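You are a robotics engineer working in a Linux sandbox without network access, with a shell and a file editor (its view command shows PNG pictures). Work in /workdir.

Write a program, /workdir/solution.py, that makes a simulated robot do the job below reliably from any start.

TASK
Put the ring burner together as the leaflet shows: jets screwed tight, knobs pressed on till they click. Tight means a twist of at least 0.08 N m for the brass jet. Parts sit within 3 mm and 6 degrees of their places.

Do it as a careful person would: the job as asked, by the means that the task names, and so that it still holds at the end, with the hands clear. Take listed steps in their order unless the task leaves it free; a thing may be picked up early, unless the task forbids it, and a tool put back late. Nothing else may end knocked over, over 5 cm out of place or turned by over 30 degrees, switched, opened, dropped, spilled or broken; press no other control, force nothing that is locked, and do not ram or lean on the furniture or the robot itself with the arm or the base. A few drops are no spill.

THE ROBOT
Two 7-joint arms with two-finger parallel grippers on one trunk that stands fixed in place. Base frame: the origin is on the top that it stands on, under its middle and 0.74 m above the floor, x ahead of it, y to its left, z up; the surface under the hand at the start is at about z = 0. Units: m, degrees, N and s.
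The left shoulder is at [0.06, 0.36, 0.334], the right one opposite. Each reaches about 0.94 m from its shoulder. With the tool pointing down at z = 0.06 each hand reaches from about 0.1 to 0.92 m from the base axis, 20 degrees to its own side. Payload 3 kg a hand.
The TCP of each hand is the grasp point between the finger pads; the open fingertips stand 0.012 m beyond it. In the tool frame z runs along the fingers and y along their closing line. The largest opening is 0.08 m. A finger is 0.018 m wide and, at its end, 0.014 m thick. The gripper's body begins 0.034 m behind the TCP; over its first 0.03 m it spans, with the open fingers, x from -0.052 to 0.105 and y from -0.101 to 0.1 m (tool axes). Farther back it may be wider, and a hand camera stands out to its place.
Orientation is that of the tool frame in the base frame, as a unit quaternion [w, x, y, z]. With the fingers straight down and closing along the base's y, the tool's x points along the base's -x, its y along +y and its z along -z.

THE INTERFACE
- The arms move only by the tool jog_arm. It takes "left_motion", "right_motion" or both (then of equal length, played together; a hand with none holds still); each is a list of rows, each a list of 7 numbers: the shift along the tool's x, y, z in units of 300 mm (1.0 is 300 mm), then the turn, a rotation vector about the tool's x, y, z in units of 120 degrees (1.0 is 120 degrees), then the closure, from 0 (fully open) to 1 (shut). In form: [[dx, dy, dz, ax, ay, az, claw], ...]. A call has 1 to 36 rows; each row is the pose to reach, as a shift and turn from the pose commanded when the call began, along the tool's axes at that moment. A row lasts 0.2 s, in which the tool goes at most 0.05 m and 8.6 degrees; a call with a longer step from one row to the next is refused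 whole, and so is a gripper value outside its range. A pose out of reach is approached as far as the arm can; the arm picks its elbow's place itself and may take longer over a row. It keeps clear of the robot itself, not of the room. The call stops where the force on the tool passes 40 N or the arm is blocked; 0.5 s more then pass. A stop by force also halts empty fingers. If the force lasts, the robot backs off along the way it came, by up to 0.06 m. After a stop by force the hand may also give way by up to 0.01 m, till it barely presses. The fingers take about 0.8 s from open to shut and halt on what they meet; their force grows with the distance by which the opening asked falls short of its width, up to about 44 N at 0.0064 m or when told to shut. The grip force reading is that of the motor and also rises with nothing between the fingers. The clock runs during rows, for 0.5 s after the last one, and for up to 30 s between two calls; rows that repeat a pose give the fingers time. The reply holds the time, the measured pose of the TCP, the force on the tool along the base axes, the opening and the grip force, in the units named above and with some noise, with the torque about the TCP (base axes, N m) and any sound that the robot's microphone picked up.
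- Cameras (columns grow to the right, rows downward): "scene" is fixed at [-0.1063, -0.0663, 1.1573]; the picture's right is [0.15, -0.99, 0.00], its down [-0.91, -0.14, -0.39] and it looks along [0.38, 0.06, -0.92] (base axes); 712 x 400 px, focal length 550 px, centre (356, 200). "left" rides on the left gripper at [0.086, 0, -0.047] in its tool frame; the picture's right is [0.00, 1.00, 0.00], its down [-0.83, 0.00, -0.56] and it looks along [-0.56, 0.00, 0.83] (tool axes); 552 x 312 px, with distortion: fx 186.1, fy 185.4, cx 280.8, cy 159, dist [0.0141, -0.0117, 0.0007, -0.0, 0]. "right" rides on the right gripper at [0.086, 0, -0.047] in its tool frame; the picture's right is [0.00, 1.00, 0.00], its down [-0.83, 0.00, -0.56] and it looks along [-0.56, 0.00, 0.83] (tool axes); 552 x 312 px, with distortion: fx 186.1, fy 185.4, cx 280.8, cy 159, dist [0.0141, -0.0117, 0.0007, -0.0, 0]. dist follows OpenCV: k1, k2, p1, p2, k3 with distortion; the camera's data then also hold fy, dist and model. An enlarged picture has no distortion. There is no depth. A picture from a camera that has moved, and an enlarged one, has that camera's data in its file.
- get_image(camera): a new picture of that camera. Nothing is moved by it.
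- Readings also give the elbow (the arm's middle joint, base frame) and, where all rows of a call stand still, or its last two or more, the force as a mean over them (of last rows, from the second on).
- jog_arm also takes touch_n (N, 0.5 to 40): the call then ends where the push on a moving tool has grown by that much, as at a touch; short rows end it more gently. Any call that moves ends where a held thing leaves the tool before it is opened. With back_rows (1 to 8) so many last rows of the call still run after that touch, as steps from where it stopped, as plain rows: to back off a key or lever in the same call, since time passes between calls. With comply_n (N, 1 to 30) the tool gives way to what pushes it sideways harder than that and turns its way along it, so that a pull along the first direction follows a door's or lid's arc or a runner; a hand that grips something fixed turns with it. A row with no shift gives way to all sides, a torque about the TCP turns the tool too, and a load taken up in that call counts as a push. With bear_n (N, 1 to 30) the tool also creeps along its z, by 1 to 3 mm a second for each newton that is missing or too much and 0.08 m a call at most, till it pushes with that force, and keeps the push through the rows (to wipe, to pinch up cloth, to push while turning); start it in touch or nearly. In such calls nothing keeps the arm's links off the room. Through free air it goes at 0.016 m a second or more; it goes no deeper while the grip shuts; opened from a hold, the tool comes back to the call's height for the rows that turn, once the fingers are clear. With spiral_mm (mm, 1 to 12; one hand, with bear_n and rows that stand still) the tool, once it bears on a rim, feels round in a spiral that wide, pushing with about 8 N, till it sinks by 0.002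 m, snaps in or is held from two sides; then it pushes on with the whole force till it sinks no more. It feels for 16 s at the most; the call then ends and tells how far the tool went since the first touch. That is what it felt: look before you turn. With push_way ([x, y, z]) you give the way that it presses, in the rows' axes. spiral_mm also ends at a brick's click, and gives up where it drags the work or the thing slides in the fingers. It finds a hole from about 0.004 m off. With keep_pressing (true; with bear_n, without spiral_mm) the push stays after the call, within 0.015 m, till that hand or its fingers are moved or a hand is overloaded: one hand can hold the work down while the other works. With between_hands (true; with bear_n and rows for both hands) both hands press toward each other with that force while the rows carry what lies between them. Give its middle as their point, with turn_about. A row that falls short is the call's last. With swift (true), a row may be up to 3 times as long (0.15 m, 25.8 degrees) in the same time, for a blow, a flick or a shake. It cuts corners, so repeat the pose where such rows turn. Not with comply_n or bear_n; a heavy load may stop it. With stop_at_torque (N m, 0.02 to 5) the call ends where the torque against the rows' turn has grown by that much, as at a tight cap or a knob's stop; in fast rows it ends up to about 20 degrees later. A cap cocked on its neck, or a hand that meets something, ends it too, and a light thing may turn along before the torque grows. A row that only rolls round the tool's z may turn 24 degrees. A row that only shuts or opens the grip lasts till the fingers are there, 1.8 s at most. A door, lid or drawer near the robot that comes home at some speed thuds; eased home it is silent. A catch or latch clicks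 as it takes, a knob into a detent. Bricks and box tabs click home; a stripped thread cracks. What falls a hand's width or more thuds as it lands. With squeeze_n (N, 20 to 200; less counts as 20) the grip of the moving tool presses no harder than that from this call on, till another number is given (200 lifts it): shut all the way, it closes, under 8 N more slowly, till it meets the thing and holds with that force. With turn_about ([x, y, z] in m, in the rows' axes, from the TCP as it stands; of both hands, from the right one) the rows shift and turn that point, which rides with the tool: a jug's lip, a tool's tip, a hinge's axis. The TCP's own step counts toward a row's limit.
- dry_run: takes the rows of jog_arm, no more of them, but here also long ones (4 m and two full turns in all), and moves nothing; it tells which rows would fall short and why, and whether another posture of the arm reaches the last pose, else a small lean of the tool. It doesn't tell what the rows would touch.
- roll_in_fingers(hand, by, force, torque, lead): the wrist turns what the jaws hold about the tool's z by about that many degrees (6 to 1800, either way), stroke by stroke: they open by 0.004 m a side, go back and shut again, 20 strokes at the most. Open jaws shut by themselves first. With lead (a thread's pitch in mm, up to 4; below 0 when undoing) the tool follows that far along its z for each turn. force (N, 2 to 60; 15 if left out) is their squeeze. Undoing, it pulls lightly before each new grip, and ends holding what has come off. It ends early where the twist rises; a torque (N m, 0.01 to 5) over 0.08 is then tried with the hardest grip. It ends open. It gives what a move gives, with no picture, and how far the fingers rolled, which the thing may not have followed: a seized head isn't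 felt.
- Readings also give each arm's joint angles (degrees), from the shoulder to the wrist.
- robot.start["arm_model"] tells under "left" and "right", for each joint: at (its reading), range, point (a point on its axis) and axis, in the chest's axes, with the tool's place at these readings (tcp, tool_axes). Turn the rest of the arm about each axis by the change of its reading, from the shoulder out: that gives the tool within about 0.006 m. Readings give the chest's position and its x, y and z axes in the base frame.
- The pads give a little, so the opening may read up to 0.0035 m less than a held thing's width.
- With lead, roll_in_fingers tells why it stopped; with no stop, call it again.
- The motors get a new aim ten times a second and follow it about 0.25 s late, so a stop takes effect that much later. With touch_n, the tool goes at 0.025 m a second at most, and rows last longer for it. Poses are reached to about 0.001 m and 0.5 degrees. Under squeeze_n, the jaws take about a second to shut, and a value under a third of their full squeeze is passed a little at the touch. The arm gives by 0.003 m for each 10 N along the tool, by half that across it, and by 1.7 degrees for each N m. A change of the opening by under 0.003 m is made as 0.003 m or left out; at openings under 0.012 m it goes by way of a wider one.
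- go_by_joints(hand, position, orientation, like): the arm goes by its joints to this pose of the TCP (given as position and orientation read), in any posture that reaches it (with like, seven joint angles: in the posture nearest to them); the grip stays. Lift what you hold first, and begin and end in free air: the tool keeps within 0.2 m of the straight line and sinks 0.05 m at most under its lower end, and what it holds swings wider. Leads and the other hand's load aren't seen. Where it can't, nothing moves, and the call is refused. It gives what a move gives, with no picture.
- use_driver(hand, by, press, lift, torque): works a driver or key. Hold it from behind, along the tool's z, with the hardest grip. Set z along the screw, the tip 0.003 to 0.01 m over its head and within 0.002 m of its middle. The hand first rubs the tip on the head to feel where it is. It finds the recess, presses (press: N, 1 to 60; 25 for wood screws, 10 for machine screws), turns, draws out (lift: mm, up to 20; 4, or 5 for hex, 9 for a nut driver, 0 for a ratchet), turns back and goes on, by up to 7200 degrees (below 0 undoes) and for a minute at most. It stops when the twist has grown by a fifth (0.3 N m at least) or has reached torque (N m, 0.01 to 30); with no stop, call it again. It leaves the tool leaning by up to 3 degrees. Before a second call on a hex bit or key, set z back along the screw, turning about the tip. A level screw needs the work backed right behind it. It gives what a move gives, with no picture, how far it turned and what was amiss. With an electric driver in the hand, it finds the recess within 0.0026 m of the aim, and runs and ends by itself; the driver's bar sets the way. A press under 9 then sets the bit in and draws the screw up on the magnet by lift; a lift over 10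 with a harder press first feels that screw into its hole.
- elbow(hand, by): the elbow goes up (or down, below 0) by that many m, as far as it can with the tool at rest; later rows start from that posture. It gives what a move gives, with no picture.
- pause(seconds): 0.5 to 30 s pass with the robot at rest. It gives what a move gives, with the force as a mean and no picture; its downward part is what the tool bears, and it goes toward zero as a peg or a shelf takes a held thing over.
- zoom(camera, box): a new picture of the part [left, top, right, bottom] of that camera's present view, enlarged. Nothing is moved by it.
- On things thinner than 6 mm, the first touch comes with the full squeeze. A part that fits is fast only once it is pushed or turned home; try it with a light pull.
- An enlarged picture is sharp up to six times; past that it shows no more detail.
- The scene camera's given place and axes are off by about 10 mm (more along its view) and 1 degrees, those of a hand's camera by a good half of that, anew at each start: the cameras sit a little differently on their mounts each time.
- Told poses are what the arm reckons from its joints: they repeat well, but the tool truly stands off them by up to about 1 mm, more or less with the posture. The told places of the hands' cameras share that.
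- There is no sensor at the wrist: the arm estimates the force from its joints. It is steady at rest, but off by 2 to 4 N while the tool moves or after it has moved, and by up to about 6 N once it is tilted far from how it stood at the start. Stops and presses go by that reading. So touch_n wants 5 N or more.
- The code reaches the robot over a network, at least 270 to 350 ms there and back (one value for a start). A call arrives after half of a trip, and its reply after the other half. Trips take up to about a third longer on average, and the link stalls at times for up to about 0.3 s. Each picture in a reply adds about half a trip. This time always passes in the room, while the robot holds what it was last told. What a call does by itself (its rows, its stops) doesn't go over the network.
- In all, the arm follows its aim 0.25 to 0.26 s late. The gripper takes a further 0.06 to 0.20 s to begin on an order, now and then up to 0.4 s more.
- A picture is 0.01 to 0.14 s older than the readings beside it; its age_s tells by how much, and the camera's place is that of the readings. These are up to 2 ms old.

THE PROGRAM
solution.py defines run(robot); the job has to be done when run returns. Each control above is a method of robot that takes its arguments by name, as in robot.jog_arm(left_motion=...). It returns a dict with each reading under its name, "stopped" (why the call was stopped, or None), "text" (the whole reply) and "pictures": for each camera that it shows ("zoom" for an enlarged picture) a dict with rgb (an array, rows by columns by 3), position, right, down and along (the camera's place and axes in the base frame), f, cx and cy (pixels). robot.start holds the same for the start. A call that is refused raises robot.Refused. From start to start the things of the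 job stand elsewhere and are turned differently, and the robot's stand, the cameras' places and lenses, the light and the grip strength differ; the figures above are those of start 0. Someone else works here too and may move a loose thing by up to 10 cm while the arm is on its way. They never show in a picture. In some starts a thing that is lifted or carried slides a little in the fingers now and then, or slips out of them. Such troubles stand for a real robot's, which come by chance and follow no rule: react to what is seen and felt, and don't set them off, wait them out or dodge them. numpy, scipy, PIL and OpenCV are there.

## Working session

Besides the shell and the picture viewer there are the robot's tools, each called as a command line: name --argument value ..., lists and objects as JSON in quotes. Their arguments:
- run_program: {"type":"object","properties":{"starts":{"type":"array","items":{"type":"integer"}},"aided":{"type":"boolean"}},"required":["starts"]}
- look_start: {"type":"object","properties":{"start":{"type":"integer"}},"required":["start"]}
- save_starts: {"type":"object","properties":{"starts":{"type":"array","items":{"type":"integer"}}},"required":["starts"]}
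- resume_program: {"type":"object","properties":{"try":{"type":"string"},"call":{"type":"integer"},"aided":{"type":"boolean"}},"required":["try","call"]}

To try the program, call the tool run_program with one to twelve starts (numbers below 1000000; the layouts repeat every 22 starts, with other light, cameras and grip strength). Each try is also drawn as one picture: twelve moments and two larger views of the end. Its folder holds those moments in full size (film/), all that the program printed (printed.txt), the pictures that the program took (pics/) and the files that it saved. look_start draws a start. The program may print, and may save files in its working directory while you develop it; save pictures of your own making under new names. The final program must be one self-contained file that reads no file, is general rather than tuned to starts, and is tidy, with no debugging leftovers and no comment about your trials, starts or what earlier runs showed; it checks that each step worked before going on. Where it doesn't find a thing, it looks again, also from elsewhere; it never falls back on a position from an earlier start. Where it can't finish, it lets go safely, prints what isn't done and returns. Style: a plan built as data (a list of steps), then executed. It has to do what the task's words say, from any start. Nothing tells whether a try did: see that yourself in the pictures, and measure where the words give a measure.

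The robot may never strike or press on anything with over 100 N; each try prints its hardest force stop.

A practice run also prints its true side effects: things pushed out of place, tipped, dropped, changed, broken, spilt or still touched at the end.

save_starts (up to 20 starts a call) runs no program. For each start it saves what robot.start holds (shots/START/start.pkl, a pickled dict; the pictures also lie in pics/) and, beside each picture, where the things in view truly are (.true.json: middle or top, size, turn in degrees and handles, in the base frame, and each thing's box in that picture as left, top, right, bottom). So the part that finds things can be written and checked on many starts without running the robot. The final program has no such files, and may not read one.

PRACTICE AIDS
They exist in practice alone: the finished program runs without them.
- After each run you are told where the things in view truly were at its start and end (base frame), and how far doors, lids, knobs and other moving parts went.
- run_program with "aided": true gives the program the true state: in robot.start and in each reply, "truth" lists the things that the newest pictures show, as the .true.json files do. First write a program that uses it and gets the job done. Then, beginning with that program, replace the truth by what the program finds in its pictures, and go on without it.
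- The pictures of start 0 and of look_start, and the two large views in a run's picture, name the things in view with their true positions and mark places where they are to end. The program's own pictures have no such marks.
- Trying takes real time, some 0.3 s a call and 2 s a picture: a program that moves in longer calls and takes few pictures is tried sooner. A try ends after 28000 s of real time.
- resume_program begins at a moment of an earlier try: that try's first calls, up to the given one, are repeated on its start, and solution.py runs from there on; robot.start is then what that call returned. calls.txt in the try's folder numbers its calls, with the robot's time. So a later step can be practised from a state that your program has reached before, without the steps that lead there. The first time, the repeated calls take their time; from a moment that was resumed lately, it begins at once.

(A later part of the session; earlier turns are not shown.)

run_program --starts '[200,201,202,203,204,205,206,207,208,209,210,211]' --aided false

```text
start 200: the program ran to its end; ended at 2161 s after 903 calls; force stops 0; side effects: none; picture: runs/030_start200/film.png
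truly, at the start (base frame, m): burner frame middle [0.362, -0.235, 0.041], turned -90.0 degrees; mixing tube middle [0.153, 0.111, 0.032], turned -179.0 degrees; copper air collar middle [0.237, 0.219, 0.015], turned 3.0 degrees; mixing tube middle [0.213, 0.0, 0.042], turned -69.0 degrees; copper air collar middle [0.142, 0.005, 0.009], turned -133.0 degrees; mixing tube middle [0.166, -0.077, 0.032], turned 35.0 degrees; copper air collar middle [0.177, -0.247, 0.015], turned -6.0 degrees; burner ring middle [0.495, 0.115, 0.019], turned -2.0 degrees; centre burner cup middle [0.311, -0.049, 0.019], turned -86.0 degrees; brass flame ring middle [0.44, -0.61, 0.018], turned -105.0 degrees; brass flame cap middle [0.49, -0.045, 0.019], turned -90.0 degrees; pan support middle [0.27, -0.5, 0.056], turned 0.0 degrees; pan support middle [0.27, -0.548, 0.056], turned 0.0 degrees; pan support middle [0.27, -0.596, 0.056], turned 0.0 degrees; pan support middle [0.27, -0.644, 0.056], turned 0.0 degrees; brass jet middle [0.39, -0.42, 0.022], turned -90.0 degrees
truly, at the end (base frame, m): burner frame middle [0.362, -0.235, 0.041], turned -90.0 degrees; mixing tube middle [0.38, -0.302, 0.062], turned 135.0 degrees; copper air collar middle [0.379, -0.236, 0.043], turned -29.0 degrees; mixing tube middle [0.38, -0.236, 0.062], turned -115.0 degrees; copper air collar middle [0.085, 0.016, 0.009], turned -132.0 degrees; mixing tube middle [0.38, -0.166, 0.062], turned 111.0 degrees; copper air collar middle [0.38, -0.302, 0.043], turned 50.0 degrees; burner ring middle [0.495, 0.115, 0.019], turned -2.0 degrees; centre burner cup middle [0.311, -0.049, 0.019], turned -86.0 degrees; brass flame ring middle [0.44, -0.61, 0.018], turned -105.0 degrees; brass flame cap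 middle [0.49, -0.045, 0.019], turned -90.0 degrees; pan support middle [0.27, -0.5, 0.056], turned 0.0 degrees; brass jet middle [0.38, -0.235, 0.05], turned -22.0 degrees; brass jet middle [0.38, -0.303, 0.05], turned -2.0 degrees; brass jet middle [0.38, -0.167, 0.05], turned 63.0 degrees; red valve knob middle [0.173, -0.489, 0.016], turned 76.0 degrees
The middle jet is in place.
The right jet is in place.
The left jet is in place.
The middle tube is in place.
The right tube is in place.
The left tube is in place.
The middle collar is in place.
The right collar needs another go: the fingers did not get round the collar.
The right collar needs another go: the fingers can't get at that collar.
The right collar is in place.
The left collar needs another go: the fingers can't get at a collar.
The left collar needs another go: the fingers can't get at a collar.
The left collar needs another go: the fingers can't get at a collar.
The left collar needs another go: the fingers can't get at a collar.
The left collar needs another go: the fingers can't get at a collar.
The left collar needs another go: the fingers can't get at a collar.
The left collar needs another go: the fingers can't get at a collar.
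The left collar needs another go: the fingers can't get at a collar.
The left collar needs another go: the fingers can't get at a collar.
The left collar needs another go: the fingers can't get at a collar.
The left collar needs another go: the fingers can't get at a collar.
The left collar needs another go: the fingers can't get at a collar.
The left collar needs another go: the fingers can't get at a collar.
The left collar needs another go: the fingers can't get at a collar.
The left collar needs another go: the fingers can't get at a collar.
The left collar needs another go: the fingers can't get at a collar.
Stopped: the left collar could not be fitted.
Not done: left collar, cup, burner ring, flame ring, flame cap, pan support 1, pan support 2, pan support 3, pan support 4, right knob, left knob.

start 201: the program ran to its end; ended at 2202 s after 967 calls; force stops 0; side effects: none; picture: runs/030_start201/film.png
truly, at the start (base frame, m): burner frame middle [0.362, -0.135, 0.041], turned -90.0 degrees; mixing tube middle [0.301, 0.154, 0.042], turned 97.0 degrees; copper air collar middle [0.134, 0.154, 0.009], turned -112.0 degrees; mixing tube middle [0.129, 0.009, 0.032], turned 120.0 degrees; copper air collar middle [0.32, 0.271, 0.019], turned 98.0 degrees; mixing tube middle [0.142, 0.235, 0.032], turned 33.0 degrees; copper air collar middle [0.218, 0.297, 0.019], turned 81.0 degrees; burner ring middle [0.456, 0.247, 0.019], turned 4.0 degrees; centre burner cup middle [0.295, 0.055, 0.019], turned -90.0 degrees; brass flame ring middle [0.495, -0.545, 0.017], turned 18.0 degrees; brass flame cap middle [0.392, 0.053, 0.019], turned -180.0 degrees; pan support middle [0.27, -0.4, 0.056], turned 0.0 degrees; pan support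 middle [0.27, -0.448, 0.056], turned 0.0 degrees; pan support middle [0.27, -0.496, 0.056], turned 0.0 degrees; pan support middle [0.27, -0.544, 0.056], turned 0.0 degrees; brass jet middle [0.327, -0.349, 0.018], turned 68.0 degrees
truly, at the end (base frame, m): burner frame middle [0.362, -0.135, 0.041], turned -90.0 degrees; copper air collar middle [0.38, -0.136, 0.043], turned -52.0 degrees; burner ring middle [0.381, -0.135, 0.094], turned 90.0 degrees; centre burner cup middle [0.381, -0.134, 0.094], turned -134.0 degrees; brass flame ring middle [0.381, -0.136, 0.105], turned 88.0 degrees; brass flame cap middle [0.381, -0.135, 0.106], turned -150.0 degrees; pan support middle [0.316, -0.2, 0.091], turned -135.0 degrees; pan support middle [0.445, -0.07, 0.091], turned 45.0 degrees; pan support middle [0.445, -0.199, 0.091], turned -45.0 degrees; pan support middle [0.316, -0.07, 0.091], turned 135.0 degrees; brass jet middle [0.38, -0.203, 0.05], turned 138.0 degrees; red valve knob middle [0.237, -0.101, 0.057], turned 155.0 degrees; red valve knob middle [0.237, -0.169, 0.057], turned 8.0 degrees; white work board middle [0.36, -0.135, 0.016], turned -90.0 degrees; burner leaflet middle [0.633, -0.135, 0.133], turned -90.0 degrees
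The middle jet needs another go: the jet slipped out of the fingers.
The middle jet is in place.
The right jet needs another go: the jet slipped out of the fingers.
The right jet is in place.
The left jet needs another go: the jet slipped out of the fingers.
The left jet is in place.
The middle tube is in place.
The right tube is in place.
The left tube is in place.
The middle collar is in place.
The right collar is in place.
The left collar is in place.
The cup is in place.
The burner ring is in place.
The flame ring is in place.
The flame cap needs another go: the flame cap slipped out of the fingers.
The flame cap is in place.
The pan support 1 is in place.
The pan support 2 is in place.
The pan support 3 is in place.
The pan support 4 is in place.
The right knob is in place.
The left knob is in place.
The burner is put together.

start 202: the program ran to its end; ended at 1928 s after 782 calls; force stops 0; side effects: none; picture: runs/030_start202/film.png
truly, at the start (base frame, m): burner frame middle [0.362, -0.235, 0.041], turned -90.0 degrees; mixing tube middle [0.15, 0.169, 0.032], turned -83.0 degrees; copper air collar middle [0.237, 0.19, 0.019], turned 93.0 degrees; copper air collar middle [0.143, -0.037, 0.009], turned -176.0 degrees; burner ring middle [0.483, 0.132, 0.019], turned 10.0 degrees; centre burner cup middle [0.195, 0.089, 0.019], turned -145.0 degrees; brass flame ring middle [0.488, -0.592, 0.018], turned -156.0 degrees; brass flame cap middle [0.48, -0.039, 0.019], turned 20.0 degrees; pan support middle [0.27, -0.5, 0.056], turned 0.0 degrees; pan support middle [0.27, -0.548, 0.056], turned 0.0 degrees; pan support middle [0.27, -0.596, 0.056], turned 0.0 degrees; pan support middle [0.27, -0.644, 0.056], turned 0.0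 degrees; brass jet middle [0.363, -0.384, 0.019], turned -23.0 degrees; brass jet middle [0.434, -0.437, 0.019], turned -81.0 degrees; brass jet middle [0.483, -0.442, 0.019], turned 14.0 degrees; red valve knob middle [0.241, -0.44, 0.021], turned 108.0 degrees
truly, at the end (base frame, m): burner frame middle [0.362, -0.235, 0.041], turned -90.0 degrees; mixing tube middle [0.38, -0.304, 0.062], turned -156.0 degrees; copper air collar middle [0.379, -0.304, 0.043], turned -36.0 degrees; burner ring middle [0.38, -0.235, 0.094], turned -90.0 degrees; centre burner cup middle [0.38, -0.235, 0.094], turned 154.0 degrees; brass flame ring middle [0.381, -0.236, 0.105], turned -66.0 degrees; brass flame cap middle [0.381, -0.235, 0.106], turned -25.0 degrees; pan support middle [0.445, -0.17, 0.091], turned 45.0 degrees; pan support middle [0.445, -0.3, 0.091], turned -45.0 degrees; pan support middle [0.316, -0.17, 0.091], turned 135.0 degrees; pan support middle [0.315, -0.3, 0.091], turned -135.0 degrees; red valve knob middle [0.237, -0.269, 0.057], turned -163.0 degrees; red valve knob middle [0.237, -0.201, 0.057], turned -107.0 degrees; white work board middle [0.36, -0.235, 0.016], turned -90.0 degrees; burner leaflet middle [0.633, -0.235, 0.133], turned -90.0 degrees
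The middle jet is in place.
The right jet is in place.
The left jet is in place.
The middle tube is in place.
The right tube is in place.
The left tube is in place.
The middle collar is in place.
The right collar is in place.
The left collar is in place.
The cup is in place.
The burner ring is in place.
The flame ring is in place.
The flame cap is in place.
The pan support 1 is in place.
The pan support 2 is in place.
The pan support 3 is in place.
The pan support 4 is in place.
The right knob is in place.
The left knob is in place.
The burner is put together.

start 203: the program ran to its end; ended at 1731 s after 746 calls; force stops 0; side effects: none; picture: runs/030_start203/film.png
truly, at the start (base frame, m): burner frame middle [0.362, -0.135, 0.041], turned -90.0 degrees; mixing tube middle [0.21, 0.246, 0.042], turned -176.0 degrees; copper air collar middle [0.142, 0.091, 0.009], turned 41.0 degrees; mixing tube middle [0.298, 0.182, 0.042], turned -90.0 degrees; copper air collar middle [0.282, 0.111, 0.019], turned 82.0 degrees; mixing tube middle [0.138, -0.07, 0.019], turned -88.0 degrees; copper air collar middle [0.139, 0.229, 0.009], turned -85.0 degrees; burner ring middle [0.435, 0.262, 0.019], turned -95.0 degrees; centre burner cup middle [0.168, -0.003, 0.015], turned 173.0 degrees; brass flame ring middle [0.489, -0.53, 0.018], turned -133.0 degrees; brass flame cap middle [0.361, 0.077, 0.019], turned 11.0 degrees; pan support middle [0.27, -0.4, 0.056], turned 0.0 degrees; pan support middle [0.27, -0.448, 0.056], turned 0.0 degrees; pan support middle [0.27, -0.496, 0.056], turned 0.0 degrees; pan support middle [0.27, -0.544, 0.056], turned 0.0 degrees; brass jet middle [0.504, -0.356, 0.018], turned 165.0 degrees
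truly, at the end (base frame, m): burner frame middle [0.362, -0.135, 0.041], turned -90.0 degrees; burner ring middle [0.381, -0.136, 0.094], turned -90.0 degrees; brass flame ring middle [0.38, -0.136, 0.105], turned -71.0 degrees; brass flame cap middle [0.38, -0.135, 0.106], turned 12.0 degrees; pan support middle [0.316, -0.2, 0.091], turned -135.0 degrees; pan support middle [0.445, -0.07, 0.091], turned 45.0 degrees; pan support middle [0.445, -0.2, 0.091], turned -45.0 degrees; brass jet middle [0.38, -0.135, 0.05], turned 21.0 degrees; brass jet middle [0.38, -0.203, 0.05], turned 13.0 degrees; brass jet middle [0.38, -0.067, 0.05], turned 14.0 degrees; red valve knob middle [0.237, -0.101, 0.057], turned 56.0 degrees; red valve knob middle [0.237, -0.169, 0.057], turned 79.0 degrees; white work board middle [0.36, -0.135, 0.016], turned -90.0 degrees; burner leaflet middle [0.633, -0.135, 0.133], turned -90.0 degrees
The middle jet is in place.
The right jet is in place.
The left jet is in place.
The middle tube is in place.
The right tube is in place.
The left tube is in place.
The middle collar is in place.
The right collar is in place.
The left collar is in place.
The cup is in place.
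The burner ring is in place.
The flame ring is in place.
The flame cap is in place.
The pan support 1 is in place.
The pan support 2 is in place.
The pan support 3 is in place.
The pan support 4 is in place.
The right knob is in place.
The left knob is in place.
The burner is put together.

start 204: the program ran to its end; ended at 1831 s after 774 calls; force stops 0; side effects: none; picture: runs/030_start204/film.png
truly, at the start (base frame, m): burner frame middle [0.362, -0.035, 0.041], turned -90.0 degrees; mixing tube middle [0.202, 0.289, 0.042], turned -114.0 degrees; copper air collar middle [0.298, 0.375, 0.019], turned -81.0 degrees; mixing tube middle [0.149, 0.183, 0.019], turned -124.0 degrees; copper air collar middle [0.125, 0.146, 0.009], turned -88.0 degrees; mixing tube middle [0.284, 0.268, 0.042], turned 153.0 degrees; copper air collar middle [0.131, -0.007, 0.009], turned 157.0 degrees; burner ring middle [0.518, 0.335, 0.019], turned -109.0 degrees; centre burner cup middle [0.295, 0.155, 0.019], turned -90.0 degrees; brass flame ring middle [0.476, -0.432, 0.018], turned -103.0 degrees; brass flame cap middle [0.49, 0.155, 0.019], turned -90.0 degrees; pan support middle [0.27, -0.3, 0.056], turned 0.0 degrees; pan support middle [0.27, -0.348, 0.056], turned 0.0 degrees; pan support middle [0.27, -0.396, 0.056], turned 0.0 degrees; pan support middle [0.27, -0.444, 0.056], turned 0.0 degrees; brass jet middle [0.485, -0.255, 0.018], turned 176.0 degrees
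truly, at the end (base frame, m): burner frame middle [0.362, -0.035, 0.041], turned -90.0 degrees; copper air collar middle [0.38, -0.036, 0.043], turned -147.0 degrees; burner ring middle [0.38, -0.035, 0.094], turned -90.0 degrees; centre burner cup middle [0.379, -0.034, 0.094], turned -119.0 degrees; brass flame ring middle [0.38, -0.034, 0.105], turned -44.0 degrees; brass flame cap middle [0.38, -0.034, 0.106], turned 1.0 degrees; pan support middle [0.316, 0.03, 0.091], turned 135.0 degrees; pan support middle [0.315, -0.099, 0.091], turned -134.0 degrees; pan support middle [0.445, -0.1, 0.091], turned -45.0 degrees; pan support middle [0.445, 0.03, 0.091], turned 45.0 degrees; brass jet middle [0.38, -0.103, 0.05], turned 20.0 degrees; brass jet middle [0.38, 0.033, 0.05], turned 104.0 degrees; brass jet middle [0.38, -0.035, 0.05], turned -38.0 degrees; red valve knob middle [0.237, -0.001, 0.057], turned 126.0 degrees; red valve knob middle [0.237, -0.069, 0.057], turned -141.0 degrees; white work board middle [0.36, -0.035, 0.016], turned -90.0 degrees
The middle jet is in place.
The right jet is in place.
The left jet is in place.
The middle tube is in place.
The right tube is in place.
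The left tube is in place.
The middle collar is in place.
The right collar is in place.
The left collar is in place.
The cup is in place.
The burner ring is in place.
The flame ring is in place.
The flame cap is in place.
The pan support 1 needs another go: the pan support slipped out of the fingers.
The pan support 1 is in place.
The pan support 2 is in place.
The pan support 3 is in place.
The pan support 4 is in place.
The right knob is in place.
The left knob is in place.
The burner is put together.

start 205: the program ran to its end; ended at 2071 s after 842 calls; force stops 0; side effects: none; picture: runs/030_start205/film.png
truly, at the start (base frame, m): burner frame middle [0.362, -0.135, 0.041], turned -90.0 degrees; mixing tube middle [0.298, 0.26, 0.042], turned -90.0 degrees; copper air collar middle [0.202, 0.298, 0.017], turned 131.0 degrees; mixing tube middle [0.297, 0.033, 0.042], turned 8.0 degrees; copper air collar middle [0.261, 0.154, 0.019], turned 42.0 degrees; mixing tube middle [0.134, 0.166, 0.032], turned -117.0 degrees; copper air collar middle [0.129, -0.071, 0.009], turned -111.0 degrees; burner ring middle [0.48, 0.202, 0.019], turned 93.0 degrees; centre burner cup middle [0.142, 0.077, 0.009], turned 106.0 degrees; brass flame ring middle [0.417, -0.573, 0.018], turned -172.0 degrees; brass flame cap middle [0.429, 0.056, 0.019], turned 159.0 degrees; pan support middle [0.27, -0.4, 0.056], turned 0.0 degrees; pan support middle [0.27, -0.448, 0.056], turned 0.0 degrees; pan support middle [0.27, -0.496, 0.056], turned 0.0 degrees; pan support middle [0.27, -0.544, 0.056], turned 0.0 degrees; brass jet middle [0.489, -0.36, 0.018], turned -154.0 degrees
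truly, at the end (base frame, m): burner frame middle [0.362, -0.135, 0.041], turned -90.0 degrees; burner ring middle [0.381, -0.136, 0.094], turned 91.0 degrees; brass flame ring middle [0.381, -0.136, 0.105], turned -96.0 degrees; brass flame cap middle [0.38, -0.135, 0.106], turned -141.0 degrees; pan support middle [0.315, -0.2, 0.091], turned -135.0 degrees; pan support middle [0.445, -0.07, 0.091], turned 46.0 degrees; pan support middle [0.445, -0.2, 0.091], turned -45.0 degrees; brass jet middle [0.38, -0.067, 0.05], turned -73.0 degrees; brass jet middle [0.38, -0.135, 0.05], turned -12.0 degrees; red valve knob middle [0.237, -0.101, 0.057], turned -73.0 degrees; red valve knob middle [0.237, -0.169, 0.057], turned -83.0 degrees; white work board middle [0.36, -0.135, 0.016], turned -90.0 degrees; burner leaflet middle [0.633, -0.135, 0.133], turned -90.0 degrees
The middle jet is in place.
The right jet is in place.
The left jet is in place.
The middle tube is in place.
The right tube is in place.
The left tube is in place.
The middle collar is in place.
The right collar is in place.
The left collar is in place.
The cup is in place.
The burner ring needs another go: the burner ring stays 7 mm over its seat.
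The burner ring needs another go: the burner ring stays 8 mm over its seat.
The burner ring is in place.
The flame ring is in place.
The flame cap is in place.
The pan support 1 needs another go: the pan support slipped out of the fingers.
The pan support 1 is in place.
The pan support 2 is in place.
The pan support 3 is in place.
The pan support 4 is in place.
The right knob is in place.
The left knob is in place.
The burner is put together.

start 206: the program ran to its end; ended at 2161 s after 935 calls; force stops 0; side effects: none; picture: runs/030_start206/film.png
truly, at the start (base frame, m): burner frame middle [0.362, -0.135, 0.041], turned -90.0 degrees; mixing tube middle [0.325, 0.25, 0.042], turned -123.0 degrees; copper air collar middle [0.316, 0.176, 0.019], turned -55.0 degrees; mixing tube middle [0.243, 0.195, 0.042], turned -131.0 degrees; copper air collar middle [0.171, -0.067, 0.014], turned -7.0 degrees; mixing tube middle [0.16, 0.135, 0.032], turned 106.0 degrees; copper air collar middle [0.152, 0.047, 0.009], turned 23.0 degrees; burner ring middle [0.523, 0.213, 0.019], turned -3.0 degrees; centre burner cup middle [0.25, 0.086, 0.019], turned -39.0 degrees; brass flame ring middle [0.429, -0.587, 0.017], turned -8.0 degrees; brass flame cap middle [0.49, 0.055, 0.019], turned -90.0 degrees; pan support middle [0.27, -0.4, 0.056], turned 0.0 degrees; pan support middle [0.27, -0.448, 0.056], turned 0.0 degrees; pan support middle [0.27, -0.496, 0.056], turned 0.0 degrees; pan support middle [0.27, -0.544, 0.056], turned 0.0 degrees; brass jet middle [0.442, -0.298, 0.018], turned 138.0 degrees
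truly, at the end (base frame, m): burner frame middle [0.362, -0.135, 0.041], turned -90.0 degrees; mixing tube middle [0.38, -0.067, 0.062], turned -153.0 degrees; copper air collar middle [0.38, -0.137, 0.043], turned -85.0 degrees; mixing tube middle [0.38, -0.136, 0.062], turned -152.0 degrees; copper air collar middle [0.379, -0.068, 0.043], turned 25.0 degrees; mixing tube middle [0.381, -0.203, 0.062], turned 46.0 degrees; copper air collar middle [0.381, -0.203, 0.043], turned -91.0 degrees; burner ring middle [0.38, -0.134, 0.094], turned -89.0 degrees; centre burner cup middle [0.381, -0.136, 0.094], turned -55.0 degrees; brass flame ring middle [0.38, -0.134, 0.105], turned 97.0 degrees; brass flame cap middle [0.381, -0.136, 0.106], turned -101.0 degrees; pan support middle [0.316, -0.2, 0.091], turned -135.0 degrees; pan support middle [0.445, -0.07, 0.091], turned 46.0 degrees; pan support middle [0.445, -0.2, 0.091], turned -44.0 degrees; pan support middle [0.316, -0.071, 0.091], turned 135.0 degrees; brass jet middle [0.38, -0.203, 0.05], turned -17.0 degrees
The middle jet is in place.
The right jet needs another go: the jet slipped out of the fingers.
The right jet is in place.
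The left jet needs another go: the jet slipped out of the fingers.
The left jet is in place.
The middle tube needs another go: the tube slipped out of the fingers.
The middle tube is in place.
The right tube is in place.
The left tube is in place.
The middle collar is in place.
The right collar is in place.
The left collar is in place.
The cup is in place.
The burner ring needs another go: the burner ring slipped out of the fingers.
The burner ring is in place.
The flame ring is in place.
The flame cap needs another go: the flame cap slipped out of the fingers.
The flame cap is in place.
The pan support 1 is in place.
The pan support 2 is in place.
The pan support 3 is in place.
The pan support 4 is in place.
The right knob is in place.
The left knob is in place.
The burner is put together.

start 207: the program ran to its end; ended at 1713 s after 730 calls; force stops 0; side effects: none; picture: runs/030_start207/film.png
truly, at the start (base frame, m): burner frame middle [0.361, -0.035, 0.041], turned -90.0 degrees; mixing tube middle [0.263, 0.374, 0.042], turned -55.0 degrees; copper air collar middle [0.187, 0.395, 0.015], turned 130.0 degrees; mixing tube middle [0.139, 0.188, 0.019], turned 97.0 degrees; copper air collar middle [0.277, 0.268, 0.019], turned -91.0 degrees; mixing tube middle [0.261, 0.189, 0.042], turned 93.0 degrees; copper air collar middle [0.148, -0.038, 0.009], turned 137.0 degrees; burner ring middle [0.478, 0.342, 0.019], turned 12.0 degrees; centre burner cup middle [0.154, 0.057, 0.009], turned -105.0 degrees; brass flame ring middle [0.499, -0.379, 0.018], turned 96.0 degrees; brass flame cap middle [0.413, 0.16, 0.019], turned -165.0 degrees; pan support middle [0.269, -0.3, 0.056], turned 0.0 degrees; pan support middle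 [0.269, -0.348, 0.056], turned 0.0 degrees; pan support middle [0.269, -0.396, 0.056], turned 0.0 degrees; pan support middle [0.269, -0.444, 0.056], turned 0.0 degrees; brass jet middle [0.394, -0.204, 0.018], turned -119.0 degrees
truly, at the end (base frame, m): burner frame middle [0.362, -0.035, 0.041], turned -90.0 degrees; copper air collar middle [0.381, -0.036, 0.043], turned -121.0 degrees; burner ring middle [0.38, -0.035, 0.094], turned -90.0 degrees; centre burner cup middle [0.381, -0.035, 0.094], turned -167.0 degrees; brass flame ring middle [0.381, -0.035, 0.105], turned 126.0 degrees; brass flame cap middle [0.381, -0.035, 0.106], turned 150.0 degrees; pan support middle [0.315, -0.1, 0.091], turned -135.0 degrees; pan support middle [0.445, -0.1, 0.091], turned -45.0 degrees; pan support middle [0.445, 0.03, 0.091], turned 45.0 degrees; red valve knob middle [0.237, -0.069, 0.057], turned -9.0 degrees; red valve knob middle [0.237, -0.001, 0.057], turned 65.0 degrees; white work board middle [0.36, -0.035, 0.016], turned -90.0 degrees; burner leaflet middle [0.633, -0.035, 0.133], turned -90.0 degrees
The middle jet is in place.
The right jet is in place.
The left jet is in place.
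The middle tube is in place.
The right tube is in place.
The left tube is in place.
The middle collar is in place.
The right collar is in place.
The left collar is in place.
The cup is in place.
The burner ring is in place.
The flame ring is in place.
The flame cap is in place.
The pan support 1 is in place.
The pan support 2 is in place.
The pan support 3 is in place.
The pan support 4 is in place.
The right knob is in place.
The left knob is in place.
The burner is put together.

start 208: the program ran to its end; ended at 1783 s after 769 calls; force stops 0; side effects: none; picture: runs/030_start208/film.png
truly, at the start (base frame, m): burner frame middle [0.362, -0.235, 0.041], turned -90.0 degrees; mixing tube middle [0.198, 0.027, 0.042], turned -171.0 degrees; copper air collar middle [0.3, 0.184, 0.019], turned 157.0 degrees; mixing tube middle [0.255, 0.098, 0.042], turned 81.0 degrees; copper air collar middle [0.2, -0.065, 0.019], turned -110.0 degrees; mixing tube middle [0.134, -0.074, 0.032], turned 78.0 degrees; copper air collar middle [0.145, 0.098, 0.009], turned 16.0 degrees; burner ring middle [0.496, 0.135, 0.019], turned 113.0 degrees; centre burner cup middle [0.295, -0.045, 0.019], turned -90.0 degrees; brass flame ring middle [0.504, -0.61, 0.018], turned 35.0 degrees; brass flame cap middle [0.433, -0.058, 0.019], turned -170.0 degrees; pan support middle [0.27, -0.5, 0.056], turned 0.0 degrees; pan support middle [0.27, -0.548, 0.056], turned 0.0 degrees; pan support middle [0.27, -0.596, 0.056], turned 0.0 degrees; pan support middle [0.27, -0.644, 0.056], turned 0.0 degrees; brass jet middle [0.478, -0.459, 0.019], turned -63.0 degrees
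truly, at the end (base frame, m): burner frame middle [0.362, -0.235, 0.041], turned -90.0 degrees; burner ring middle [0.38, -0.236, 0.094], turned 90.0 degrees; brass flame ring middle [0.38, -0.236, 0.105], turned 125.0 degrees; brass flame cap middle [0.38, -0.236, 0.106], turned 176.0 degrees; pan support middle [0.445, -0.3, 0.091], turned -45.0 degrees; pan support middle [0.445, -0.17, 0.091], turned 45.0 degrees; pan support middle [0.315, -0.3, 0.091], turned -135.0 degrees; brass jet middle [0.38, -0.235, 0.05], turned 69.0 degrees; brass jet middle [0.38, -0.303, 0.05], turned -36.0 degrees; red valve knob middle [0.237, -0.269, 0.057], turned 71.0 degrees; red valve knob middle [0.237, -0.201, 0.057], turned 142.0 degrees; white work board middle [0.36, -0.235, 0.016], turned -90.0 degrees; burner leaflet middle [0.633, -0.235, 0.133], turned -90.0 degrees
The middle jet is in place.
The right jet is in place.
The left jet is in place.
The middle tube is in place.
The right tube is in place.
The left tube is in place.
The middle collar is in place.
The right collar is in place.
The left collar is in place.
The cup is in place.
The burner ring is in place.
The flame ring is in place.
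The flame cap is in place.
The pan support 1 is in place.
The pan support 2 is in place.
The pan support 3 is in place.
The pan support 4 is in place.
The right knob is in place.
The left knob is in place.
The burner is put together.

start 209: the program ran to its end; ended at 1789 s after 736 calls; force stops 0; side effects: none; picture: runs/030_start209/film.png
truly, at the start (base frame, m): burner frame middle [0.362, -0.235, 0.041], turned -90.0 degrees; mixing tube middle [0.296, 0.108, 0.042], turned -174.0 degrees; copper air collar middle [0.144, 0.144, 0.009], turned -165.0 degrees; mixing tube middle [0.213, 0.149, 0.042], turned -140.0 degrees; copper air collar middle [0.161, -0.092, 0.009], turned -16.0 degrees; mixing tube middle [0.229, 0.044, 0.042], turned -138.0 degrees; copper air collar middle [0.13, 0.056, 0.009], turned 90.0 degrees; burner ring middle [0.481, 0.181, 0.019], turned 73.0 degrees; centre burner cup middle [0.236, -0.062, 0.019], turned 6.0 degrees; brass flame ring middle [0.47, -0.616, 0.018], turned -40.0 degrees; brass flame cap middle [0.49, -0.045, 0.019], turned -90.0 degrees; pan support middle [0.27, -0.5, 0.056], turned 0.0 degrees; pan support middle [0.27, -0.548, 0.056], turned 0.0 degrees; pan support middle [0.27, -0.596, 0.056], turned 0.0 degrees; pan support middle [0.27, -0.644, 0.056], turned 0.0 degrees; brass jet middle [0.39, -0.42, 0.022], turned -90.0 degrees
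truly, at the end (base frame, m): burner frame middle [0.362, -0.235, 0.041], turned -90.0 degrees; mixing tube middle [0.38, -0.168, 0.062], turned 175.0 degrees; copper air collar middle [0.379, -0.168, 0.043], turned 120.0 degrees; burner ring middle [0.38, -0.236, 0.094], turned 90.0 degrees; brass flame ring middle [0.38, -0.236, 0.105], turned 66.0 degrees; brass flame cap middle [0.38, -0.236, 0.106], turned -165.0 degrees; pan support middle [0.316, -0.171, 0.091], turned 135.0 degrees; brass jet middle [0.38, -0.303, 0.05], turned -47.0 degrees; red valve knob middle [0.237, -0.269, 0.057], turned 48.0 degrees; red valve knob middle [0.237, -0.201, 0.057], turned -20.0 degrees; white work board middle [0.36, -0.235, 0.016], turned -90.0 degrees; burner leaflet middle [0.633, -0.235, 0.133], turned -90.0 degrees
The middle jet is in place.
The right jet is in place.
The left jet is in place.
The middle tube is in place.
The right tube is in place.
The left tube is in place.
The middle collar is in place.
The right collar is in place.
The left collar is in place.
The cup is in place.
The burner ring is in place.
The flame ring is in place.
The flame cap is in place.
The pan support 1 is in place.
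The pan support 2 is in place.
The pan support 3 is in place.
The pan support 4 is in place.
The right knob is in place.
The left knob needs another go: the fingers can't get at a knob.
The left knob is in place.
The burner is put together.

start 210: the program ran to its end; ended at 1649 s after 685 calls; force stops 0; side effects: none; picture: runs/030_start210/film.png
truly, at the start (base frame, m): burner frame middle [0.362, -0.135, 0.041], turned -90.0 degrees; mixing tube middle [0.298, 0.26, 0.042], turned -90.0 degrees; copper air collar middle [0.125, 0.217, 0.009], turned -87.0 degrees; mixing tube middle [0.193, 0.28, 0.042], turned 60.0 degrees; copper air collar middle [0.291, 0.183, 0.019], turned 2.0 degrees; mixing tube middle [0.32, 0.054, 0.042], turned -72.0 degrees; copper air collar middle [0.135, -0.137, 0.009], turned 173.0 degrees; burner ring middle [0.502, 0.263, 0.019], turned 35.0 degrees; centre burner cup middle [0.227, 0.085, 0.019], turned 111.0 degrees; brass flame ring middle [0.498, -0.52, 0.018], turned 113.0 degrees; brass flame cap middle [0.47, 0.085, 0.019], turned -123.0 degrees; pan support middle [0.27, -0.4, 0.056], turned 0.0 degrees; pan support middle [0.27, -0.448, 0.056], turned 0.0 degrees; pan support middle [0.27, -0.496, 0.056], turned 0.0 degrees; pan support middle [0.27, -0.544, 0.056], turned 0.0 degrees; brass jet middle [0.467, -0.353, 0.019], turned 4.0 degrees
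truly, at the end (base frame, m): burner frame middle [0.362, -0.135, 0.041], turned -90.0 degrees; burner ring middle [0.38, -0.135, 0.094], turned -90.0 degrees; brass flame ring middle [0.38, -0.136, 0.105], turned 174.0 degrees; brass flame cap middle [0.381, -0.135, 0.106], turned 177.0 degrees; pan support middle [0.445, -0.07, 0.091], turned 45.0 degrees; pan support middle [0.445, -0.2, 0.091], turned -44.0 degrees; pan support middle [0.315, -0.2, 0.091], turned -135.0 degrees; brass jet middle [0.38, -0.067, 0.05], turned -30.0 degrees; brass jet middle [0.38, -0.203, 0.05], turned -20.0 degrees; brass jet middle [0.38, -0.135, 0.05], turned 7.0 degrees; red valve knob middle [0.237, -0.169, 0.057], turned 149.0 degrees; red valve knob middle [0.237, -0.101, 0.057], turned 71.0 degrees; white work board middle [0.36, -0.135, 0.016], turned -90.0 degrees; burner leaflet middle [0.633, -0.135, 0.133], turned -90.0 degrees
The middle jet is in place.
The right jet is in place.
The left jet is in place.
The middle tube is in place.
The right tube is in place.
The left tube is in place.
The middle collar is in place.
The right collar is in place.
The left collar is in place.
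The cup is in place.
The burner ring is in place.
The flame ring is in place.
The flame cap is in place.
The pan support 1 is in place.
The pan support 2 is in place.
The pan support 3 is in place.
The pan support 4 is in place.
The right knob is in place.
The left knob is in place.
The burner is put together.

start 211: the program ran to its end; ended at 2180 s after 973 calls; force stops 0; side effects: none; picture: runs/030_start211/film.png
truly, at the start (base frame, m): burner frame middle [0.362, -0.135, 0.041], turned -90.0 degrees; mixing tube middle [0.146, 0.258, 0.032], turned -110.0 degrees; copper air collar middle [0.22, 0.302, 0.019], turned 166.0 degrees; mixing tube middle [0.299, 0.259, 0.042], turned 69.0 degrees; copper air collar middle [0.224, 0.182, 0.019], turned -90.0 degrees; mixing tube middle [0.318, 0.157, 0.042], turned -14.0 degrees; copper air collar middle [0.154, -0.017, 0.009], turned -95.0 degrees; burner ring middle [0.529, 0.225, 0.019], turned -156.0 degrees; centre burner cup middle [0.149, 0.15, 0.009], turned -24.0 degrees; brass flame ring middle [0.516, -0.489, 0.018], turned -135.0 degrees; brass flame cap middle [0.428, 0.051, 0.019], turned 105.0 degrees; pan support middle [0.27, -0.4, 0.056], turned 0.0 degrees; pan support middle [0.27, -0.448, 0.056], turned 0.0 degrees; pan support middle [0.27, -0.496, 0.056], turned 0.0 degrees; pan support middle [0.27, -0.544, 0.056], turned 0.0 degrees; brass jet middle [0.415, -0.303, 0.018], turned -92.0 degrees
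truly, at the end (base frame, m): burner frame middle [0.362, -0.135, 0.041], turned -90.0 degrees; burner ring middle [0.381, -0.136, 0.094], turned 91.0 degrees; brass flame ring middle [0.38, -0.135, 0.105], turned -149.0 degrees; brass flame cap middle [0.381, -0.135, 0.106], turned -15.0 degrees; pan support middle [0.315, -0.2, 0.091], turned -135.0 degrees; pan support middle [0.445, -0.07, 0.091], turned 45.0 degrees; pan support middle [0.446, -0.2, 0.091], turned -45.0 degrees; brass jet middle [0.38, -0.067, 0.05], turned 152.0 degrees; brass jet middle [0.38, -0.135, 0.05], turned 18.0 degrees; red valve knob middle [0.237, -0.101, 0.057], turned 48.0 degrees; red valve knob middle [0.237, -0.169, 0.057], turned 174.0 degrees; white work board middle [0.36, -0.135, 0.016], turned -90.0 degrees; burner leaflet middle [0.633, -0.135, 0.133], turned -90.0 degrees
The middle jet is in place.
The right jet is in place.
The left jet is in place.
The middle tube is in place.
The right tube is in place.
The left tube is in place.
The middle collar needs another go: the collar slipped out of the fingers.
The middle collar is in place.
The right collar needs another go: the collar slipped out of the fingers.
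The right collar needs another go: the collar slipped out of the fingers.
The right collar needs another go: the collar slipped out of the fingers.
The right collar is in place.
The left collar is in place.
The cup needs another go: the cup slipped out of the fingers.
The cup is in place.
The burner ring is in place.
The flame ring is in place.
The flame cap is in place.
The pan support 1 is in place.
The pan support 2 is in place.
The pan support 3 is in place.
The pan support 4 is in place.
The right knob is in place.
The left knob is in place.
The burner is put together.
```

```bash
cd /workdir
ls runs/030_start200 runs/030_start200/film; grep -n "" runs/030_start200/calls.txt | sed -n '395,470p' | cut -c1-150
```

```text
runs/030_start200:
calls.txt
film
film.png
pics
printed.txt
solution.py

runs/030_start200/film:
00_0s.png
01_34s.png
02_83s.png
03_151s.png
04_283s.png
05_451s.png
06_762s.png
07_1056s.png
08_1330s.png
09_1556s.png
10_1932s.png
11_2161s.png
395:395 1120.4 s zoom
396:396 1121.0 s zoom
397:397 1121.5 s zoom
398:398 1122.0 s zoom
399:399 1125.0 s go_by_joints
400:400 1125.3 s zoom
401:401 1125.9 s zoom
402:402 1126.4 s zoom
403:403 1127.1 s zoom
404:404 1130.1 s go_by_joints
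405:405 1132.7 s go_by_joints
406:406 1134.9 s jog_arm
407:407 1138.4 s go_by_joints
408:408 1138.7 s zoom
409:409 1139.2 s zoom
410:410 1139.8 s zoom
411:411 1140.3 s zoom
412:412 1143.0 s go_by_joints
413:413 1143.4 s zoom
414:414 1143.9 s zoom
415:415 1144.4 s zoom
416:416 1144.9 s zoom
417:417 1147.7 s go_by_joints
418:418 1148.1 s zoom
419:419 1148.7 s zoom
420:420 1149.2 s zoom
421:421 1149.7 s zoom
422:422 1182.7 s go_by_joints
423:423 1185.1 s go_by_joints
424:424 1189.2 s go_by_joints
425:425 1189.5 s zoom
426:426 1190.0 s zoom
427:427 1190.7 s zoom
428:428 1191.2 s zoom
429:429 1194.8 s go_by_joints
430:430 1195.2 s zoom
431:431 1195.8 s zoom
432:432 1196.3 s zoom
433:433 1196.9 s zoom
434:434 1199.2 s go_by_joints
435:435 1199.5 s zoom
436:436 1200.0 s zoom
437:437 1200.6 s zoom
438:438 1201.1 s zoom
439:439 1203.8 s go_by_joints
440:440 1207.0 s go_by_joints
441:441 1210.4 s go_by_joints
442:442 1210.8 s zoom
443:443 1211.3 s zoom
444:444 1211.8 s zoom
445:445 1212.4 s zoom
446:446 1216.2 s go_by_joints
447:447 1216.5 s zoom
448:448 1217.1 s zoom
449:449 1217.6 s zoom
450:450 1218.2 s zoom
451:451 1221.0 s go_by_joints
452:452 1221.4 s zoom
453:453 1221.9 s zoom
454:454 1222.5 s zoom
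455:455 1223.0 s zoom
456:456 1255.6 s go_by_joints
457:457 1258.4 s go_by_joints
458:458 1261.2 s go_by_joints
459:459 1264.9 s go_by_joints
460:460 1265.3 s zoom
461:461 1265.8 s zoom
462:462 1266.4 s zoom
463:463 1266.9 s zoom
464:464 1270.1 s go_by_joints
465:465 1270.4 s zoom
466:466 1270.9 s zoom
467:467 1271.5 s zoom
468:468 1272.0 s zoom
469:469 1274.9 s go_by_joints
470:470 1275.2 s zoom
```

View /workdir/runs/030_start200/film.png

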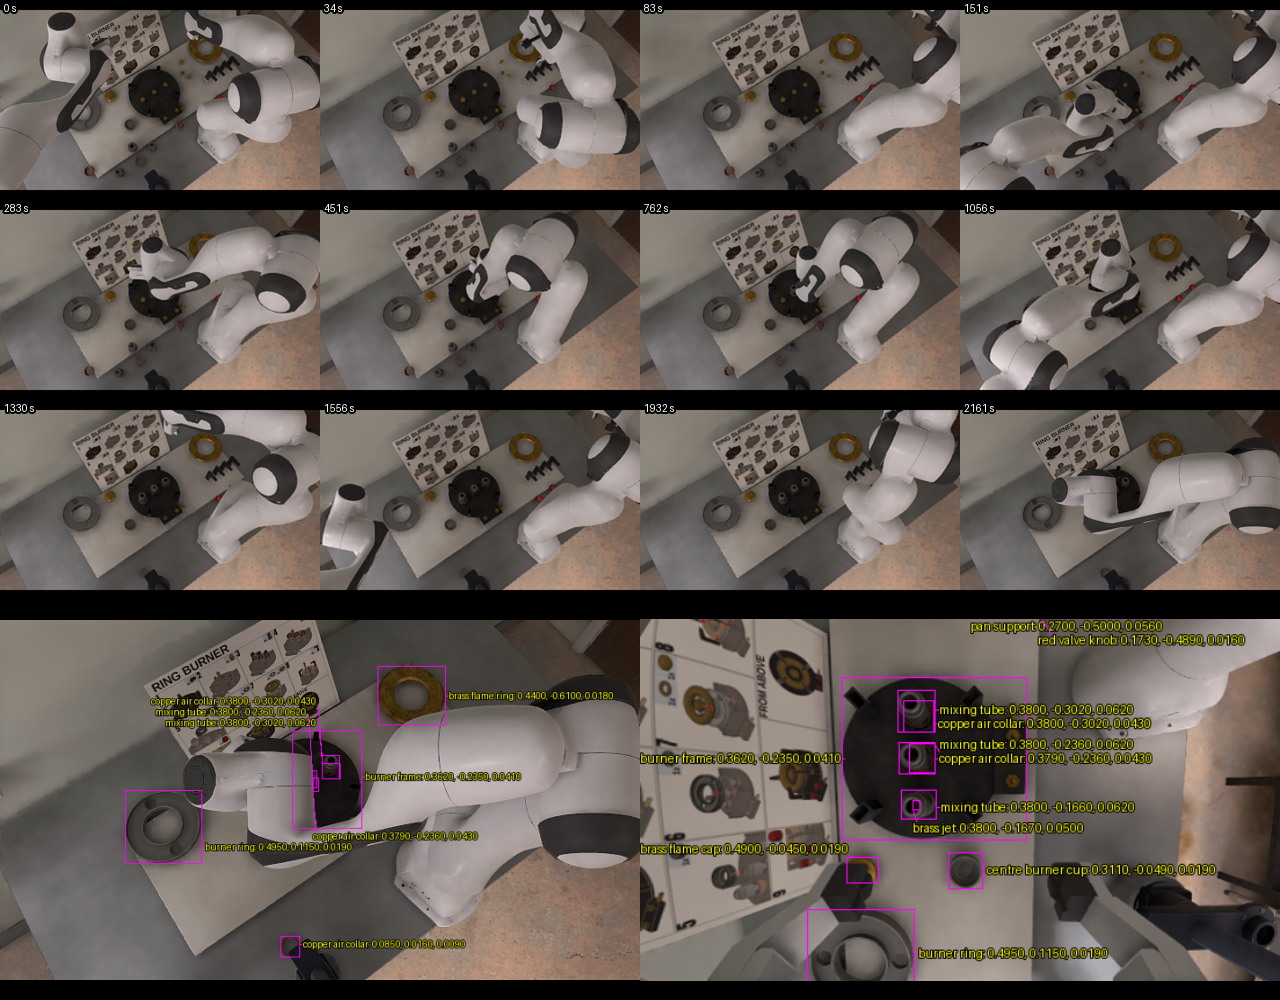

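```bash
cd /workdir && d=runs/030_start200; ls $d/pics | head -5; ls $d/pics | wc -l; awk '{print}' $d/calls.txt | sed -n '325,396p' | awk '{printf "%s:%s:%s ", $1,$2,substr($4,1,4)}'; echo; cat src/b_shapes.py; sed -n 1,75p src/f_room.py
```

```text
000_left.json
000_left.png
000_right.json
000_right.png
000_scene.json
930
325:920.7:jog_ 326:924.2:go_b 327:926.9:jog_ 328:927.3:zoom 329:930.3:zoom 330:932.4:jog_ 331:932.7:dry_ 332:936.0:jog_ 333:938.1:jog_ 334:939.8:jog_ 335:942.4:jog_ 336:950.0:jog_ 337:953.0:go_b 338:956.1:go_b 339:958.1:jog_ 340:963.7:go_b 341:966.0:go_b 342:968.5:go_b 343:971.0:go_b 344:973.6:jog_ 345:974.0:zoom 346:982.9:jog_ 347:985.5:go_b 348:987.7:go_b 349:989.9:go_b 350:993.5:go_b 351:995.0:jog_ 352:997.4:go_b 353:999.9:go_b 354:1002.9:jog_ 355:1003.3:zoom 356:1023.5:jog_ 357:1026.7:go_b 358:1029.2:go_b 359:1031.8:go_b 360:1034.8:go_b 361:1036.8:go_b 362:1040.2:jog_ 363:1040.6:zoom 364:1043.9:jog_ 365:1044.3:dry_ 366:1047.3:jog_ 367:1049.6:jog_ 368:1051.7:jog_ 369:1053.9:jog_ 370:1056.0:go_b 371:1059.5:jog_ 372:1059.9:zoom 373:1062.4:zoom 374:1063.0:zoom 375:1064.5:jog_ 376:1064.9:dry_ 377:1066.8:jog_ 378:1069.2:jog_ 379:1071.5:jog_ 380:1072.7:jog_ 381:1074.4:jog_ 382:1076.4:jog_ 383:1076.8:zoom 384:1077.3:zoom 385:1078.1:zoom 386:1109.7:jog_ 387:1111.2:jog_ 388:1113.2:go_b 389:1115.4:go_b 390:1115.8:zoom 391:1116.3:zoom 392:1116.9:zoom 393:1117.4:zoom 394:1120.0:go_b 395:1120.4:zoom 396:1121.0:zoom 
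# ---------------------------------------------------------------- the parts (mm, standing on z = 0)

BOARD_TOP = 10 * MM
STUDS = [(0, 0), (0, -68), (0, 68)]
STEMS = [(-143, -34), (-143, 34)]
SOCKETS = [mm(R=turn(Z, bearing)) @ mm(112.4) for bearing in (-135, 135, -45, 45)]
ON_EDGE = mm(R=turn(X, 90))


def lathe(*profile, step=1.5):
    return Shape([Lathe(profile)], step=step)


BOARD = Shape([block(-190, 150, -440, 440, -10, 0), block(-189, 149, -439, 439, -50, -1)], step=6)
LEAFLET = Shape([Prism([[(152, -10), (304, 253), (330, 253), (330, -10)]], (-213, 213), ON_EDGE)], step=30)
ABOVE_ITS_FOOT = mm(20, 0, 35)
FITTINGS = Shape(
    [Lathe([(0, 19.7), (11.9, 19.7), (11.9, 26.2), (10.5, 28), (3.8, 28), (3.8, 36.2), (0, 36.2)], mm(*at))
     for at in STUDS]
    + [Prism([polygon(11.1, 6)], (27.9, 36), mm(*at)) for at in STEMS]
    + [Lathe([(0, 36), (3.9, 36), (3.9, 47), (2.9, 48), (0, 48)], mm(*at)) for at in STEMS]
    + [Lathe([(0, 54.3), (4.2, 54.3), (4.2, 87), (0, 87)], mm(-143.5, 0, 20.3) @ ON_EDGE)])
FRAME = Shape(
    [Lathe([(0, 0), (115, 0), (115, 14), (127.4, 14), (127.4, 19.7), (0, 19.7)]),
     block(-164.1, -115.5, -54.3, 54.3, 0, 27.9), *FITTINGS.solids]
    + [Prism([rectangle(-15.3, 15.3, -9.3, 9.3), rectangle(-12.4, 12.4, -6.4, 6.4)], (19.7, 62), at)
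       for at in SOCKETS])

JET = lathe((4.5, 0), (8.35, 0), (8.35, 11.6), (8.35, 15.4), (3, 23.9), (0.7, 23.9), (0.7, 10), (4.5, 10), step=0.8)
TUBE = lathe((12.5, 0), (22, 0), (22, 3.2), (18, 3.2), (18, 54.4), (17, 55.4), (14, 55.4), (14, 61.5),
             (12.5, 62.6), (9.3, 62.6), (9.3, 40), (12.5, 36))
COLLAR = lathe((19, 0), (21.8, 0), (21.8, 18), (19, 18))
CUP = lathe((14.7, 0), (28, 0), (28, 17.3), (25, 17.3), (24.1, 16.3), (24.1, 7), (16.2, 7), (14.7, 5.3))
CAP = lathe((0, 0), (23, 0), (23, 5), (28.1, 5), (28.1, 12.6), (21.5, 17.6), (0, 18))
KNOB = lathe((4, 0), (16.6, 0), (16.6, 13.3), (15.4, 13.3), (15.4, 19.8), (0, 21.5), (0, 12), (4, 12))
BURNER_RING = Shape(
    [Lathe([(46.7, 0), (89.8, 0), (89.8, 18), (86.5, 18), (86.5, 8), (49.9, 8), (49.9, 18), (46.7, 18)])],
    [Lathe([(0, -9), (14.6, -9), (14.6, 0), (14.6, 8), (14.6, 19), (0, 19)], mm(0, y)) for y in (-68, 68)], step=3)
FLAME_RING = lathe((50.5, 0), (86, 0), (86, 6), (90, 6), (90, 10), (84, 15.8), (52, 15.8), (46, 10),
                   (46, 6), (50.5, 6), step=3)
SUPPORT = Shape([Prism([[(-10.5, 0), (10.5, 0), (10.5, 86.6), (5.8, 92), (-52, 92), (-52, 82.4), (-10.5, 72.7)]],
                       (-4.8, 4.8), ON_EDGE)])
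HOLDER = Shape([Prism([rectangle(-15.5, 15.5, -9.5, 9.5), rectangle(-11.5, 11.5, -6, 6)], (0, 22))])

# ---------------------------------------------------------------- the hand (mm, tool frame)

SIDEWAYS = mm(R=np.c_[Y, Z, X])
FINGER = Shape([Prism([[(0, 12), (13, 12), (15, 9), (15, -4), (26, -23), (26, -34), (0, -34)]], (-9, 9), SIDEWAYS)])
PALM = Shape([Prism([[(-20, -34), (20, -34), (32, -70), (32, -100), (-32, -100), (-32, -70)]], (-90, 90), ON_EDGE),
              *(Prism([[(-20, 90 * end), (20, 90 * end), (12, 102 * end), (-12, 102 * end)]], (-100, -34))
                for end in (1, -1)),
              Prism([[(-26, -41), (-45, -41), (-52, -48), (-52, -86), (-26, -86)]], (-21, 21), ON_EDGE),
              Prism([[(66, -60), (90, -46), (99, -52), (109, -67), (80, -91), (30, -100), (30, -86)]],
                    (-14, 14), ON_EDGE)], step=5)
CAMERA = mm(86, 0, -47, np.c_[Y, (-0.8269, 0, -0.5624), (-0.5624, 0, 0.8269)])


def finger_places(gap):
    return [pose(side * gap / 2 * Y, turn(Z, 90 - 90 * side)) for side in (1, -1)]
# ---------------------------------------------------------------- keeping clear

FAR = 40 * MM
TRAVEL_HEIGHT = 0.17
ANY_SWAY = 90
# The left arm's posture out of the way, with its shoulder turned to leave room in front, and an easy one.
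PARKED, EASY = (-12, -16, 78, 128, 16, 56, 0), np.radians([0, 0, 0, 130, 0, 50, 0])
# Joint moves that leave a downward tool's orientation about as it is.
LEVEL_MOVES = np.array([(1, 0, 0, 0, 0, 0, 1), (0, 1, 0, -1, 0, 0, 0), (0, 0, 0, 1, 0, -1, 0)])
WALL = Shape([block(705, 900, -1500, 1500, 0, 1500), block(640, 900, 480, 1500, 70, 260)], step=100)
UNSEEN = Shape([Prism([[(520, 0), (680, 280), (800, 280), (800, 0)]], (-700, 700), ON_EDGE)], step=100)
POLE = Shape([block(-100, 92, -28, 28, 60, 128), Lathe([(0, 0), (48, 0), (48, 110), (42, 110), (42, 950), (0, 950)])],
             step=30)
FOOT = Shape([Prism([[(74, -40), (74, 40), (25, 97), (-20, 97), (-155, 75), (-155, -75), (-20, -97), (25, -97)]],
                    (0, 18)), Lathe([(0, 0), (70, 0), (58, 100), (56, 200), (0, 200)])], step=20)

# The robot keeps its arms out of this space around the pole, and its hands out of this one around each foot.
TRUNK = Shape([Lathe([(0, 0), (60, 0), (60, 950), (0, 950)])], step=30)
BARRED = Shape([Lathe([(0, 0), (101, 0), (101, 150), (88, 175), (88, 200), (0, 200)])], step=20)


def clearance(points, bodies, radii=0.0):
    """The least distance, up to FAR, from each set of points or balls to the placed shapes."""
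    sets = points.reshape(-1, *points.shape[-2:])
    radii, gaps = np.broadcast_to(radii, sets.shape[1]), np.full(len(sets), FAR)
    axes = np.ascontiguousarray(sets.transpose(2, 0, 1))
    low, high = axes.min(2), axes.max(2)
    for shape, T in bodies:
        middle = apply(T, shape.middle)[:, None]
        reach = (np.abs(T[:3, :3]) @ shape.half + radii.max() + FAR)[:, None]
        rows = np.flatnonzero(((low < middle + reach) & (high > middle - reach)).all(0))
        if len(rows):
            row, point = np.nonzero((np.abs(axes[:, rows] - middle[..., None]) < reach[..., None]).all(0))
            np.minimum.at(gaps, rows[row], shape.distance(apply(inverse(T), sets[rows[row], point])) - radii[point])
    return gaps.reshape(points.shape[:-2])


def finger_points(gap):
    return np.vstack([apply(T, FINGER.skin(3.5 * MM)) for T in finger_places(gap)])


def finger_corners(gap):
    return np.array(list(itertools.product((-9 * MM, 9 * MM), (-gap / 2, gap / 2), (12 * MM,))))


@dataclass(eq=False)
class Thing:
    """A part; it has no pose while it is held or lost."""
    kind: object
    T: np.ndarray
    fitted: bool = False
    clicked: bool = False


class Room:
    """The two arms among everything that they must not hit.

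    Shunned are the moves that went wrong; daring is by how many mm less room will do for a grip in a tight place."""

    def __init__(self, robot):
        self.arms = [Arm(robot, "left"), Arm(robot, "right")]
        self.fixtures = [(WALL, np.eye(4)), (POLE, np.eye(4))]
        self.fixtures += [(FOOT, pose(arm.links.shoulder * (1, 1, 0))) for arm in self.arms]
        self.barred = [(BARRED, T) for _, T in self.fixtures[2:]]
        self.board = self.frame = None
        self.holders, self.things = [], []
        self.shunned, self.daring = [], 0

    def other(self, arm):
        return self.arms[arm is self.arms[0]]

    def blame(self, arm, final):
        """How much speaks against a move of the arm to that pose, from like ones that went wrong."""
        return sum(weight for move, weight in self.shunned if move.arm is arm and close(move.final, final, 25, 20))
```

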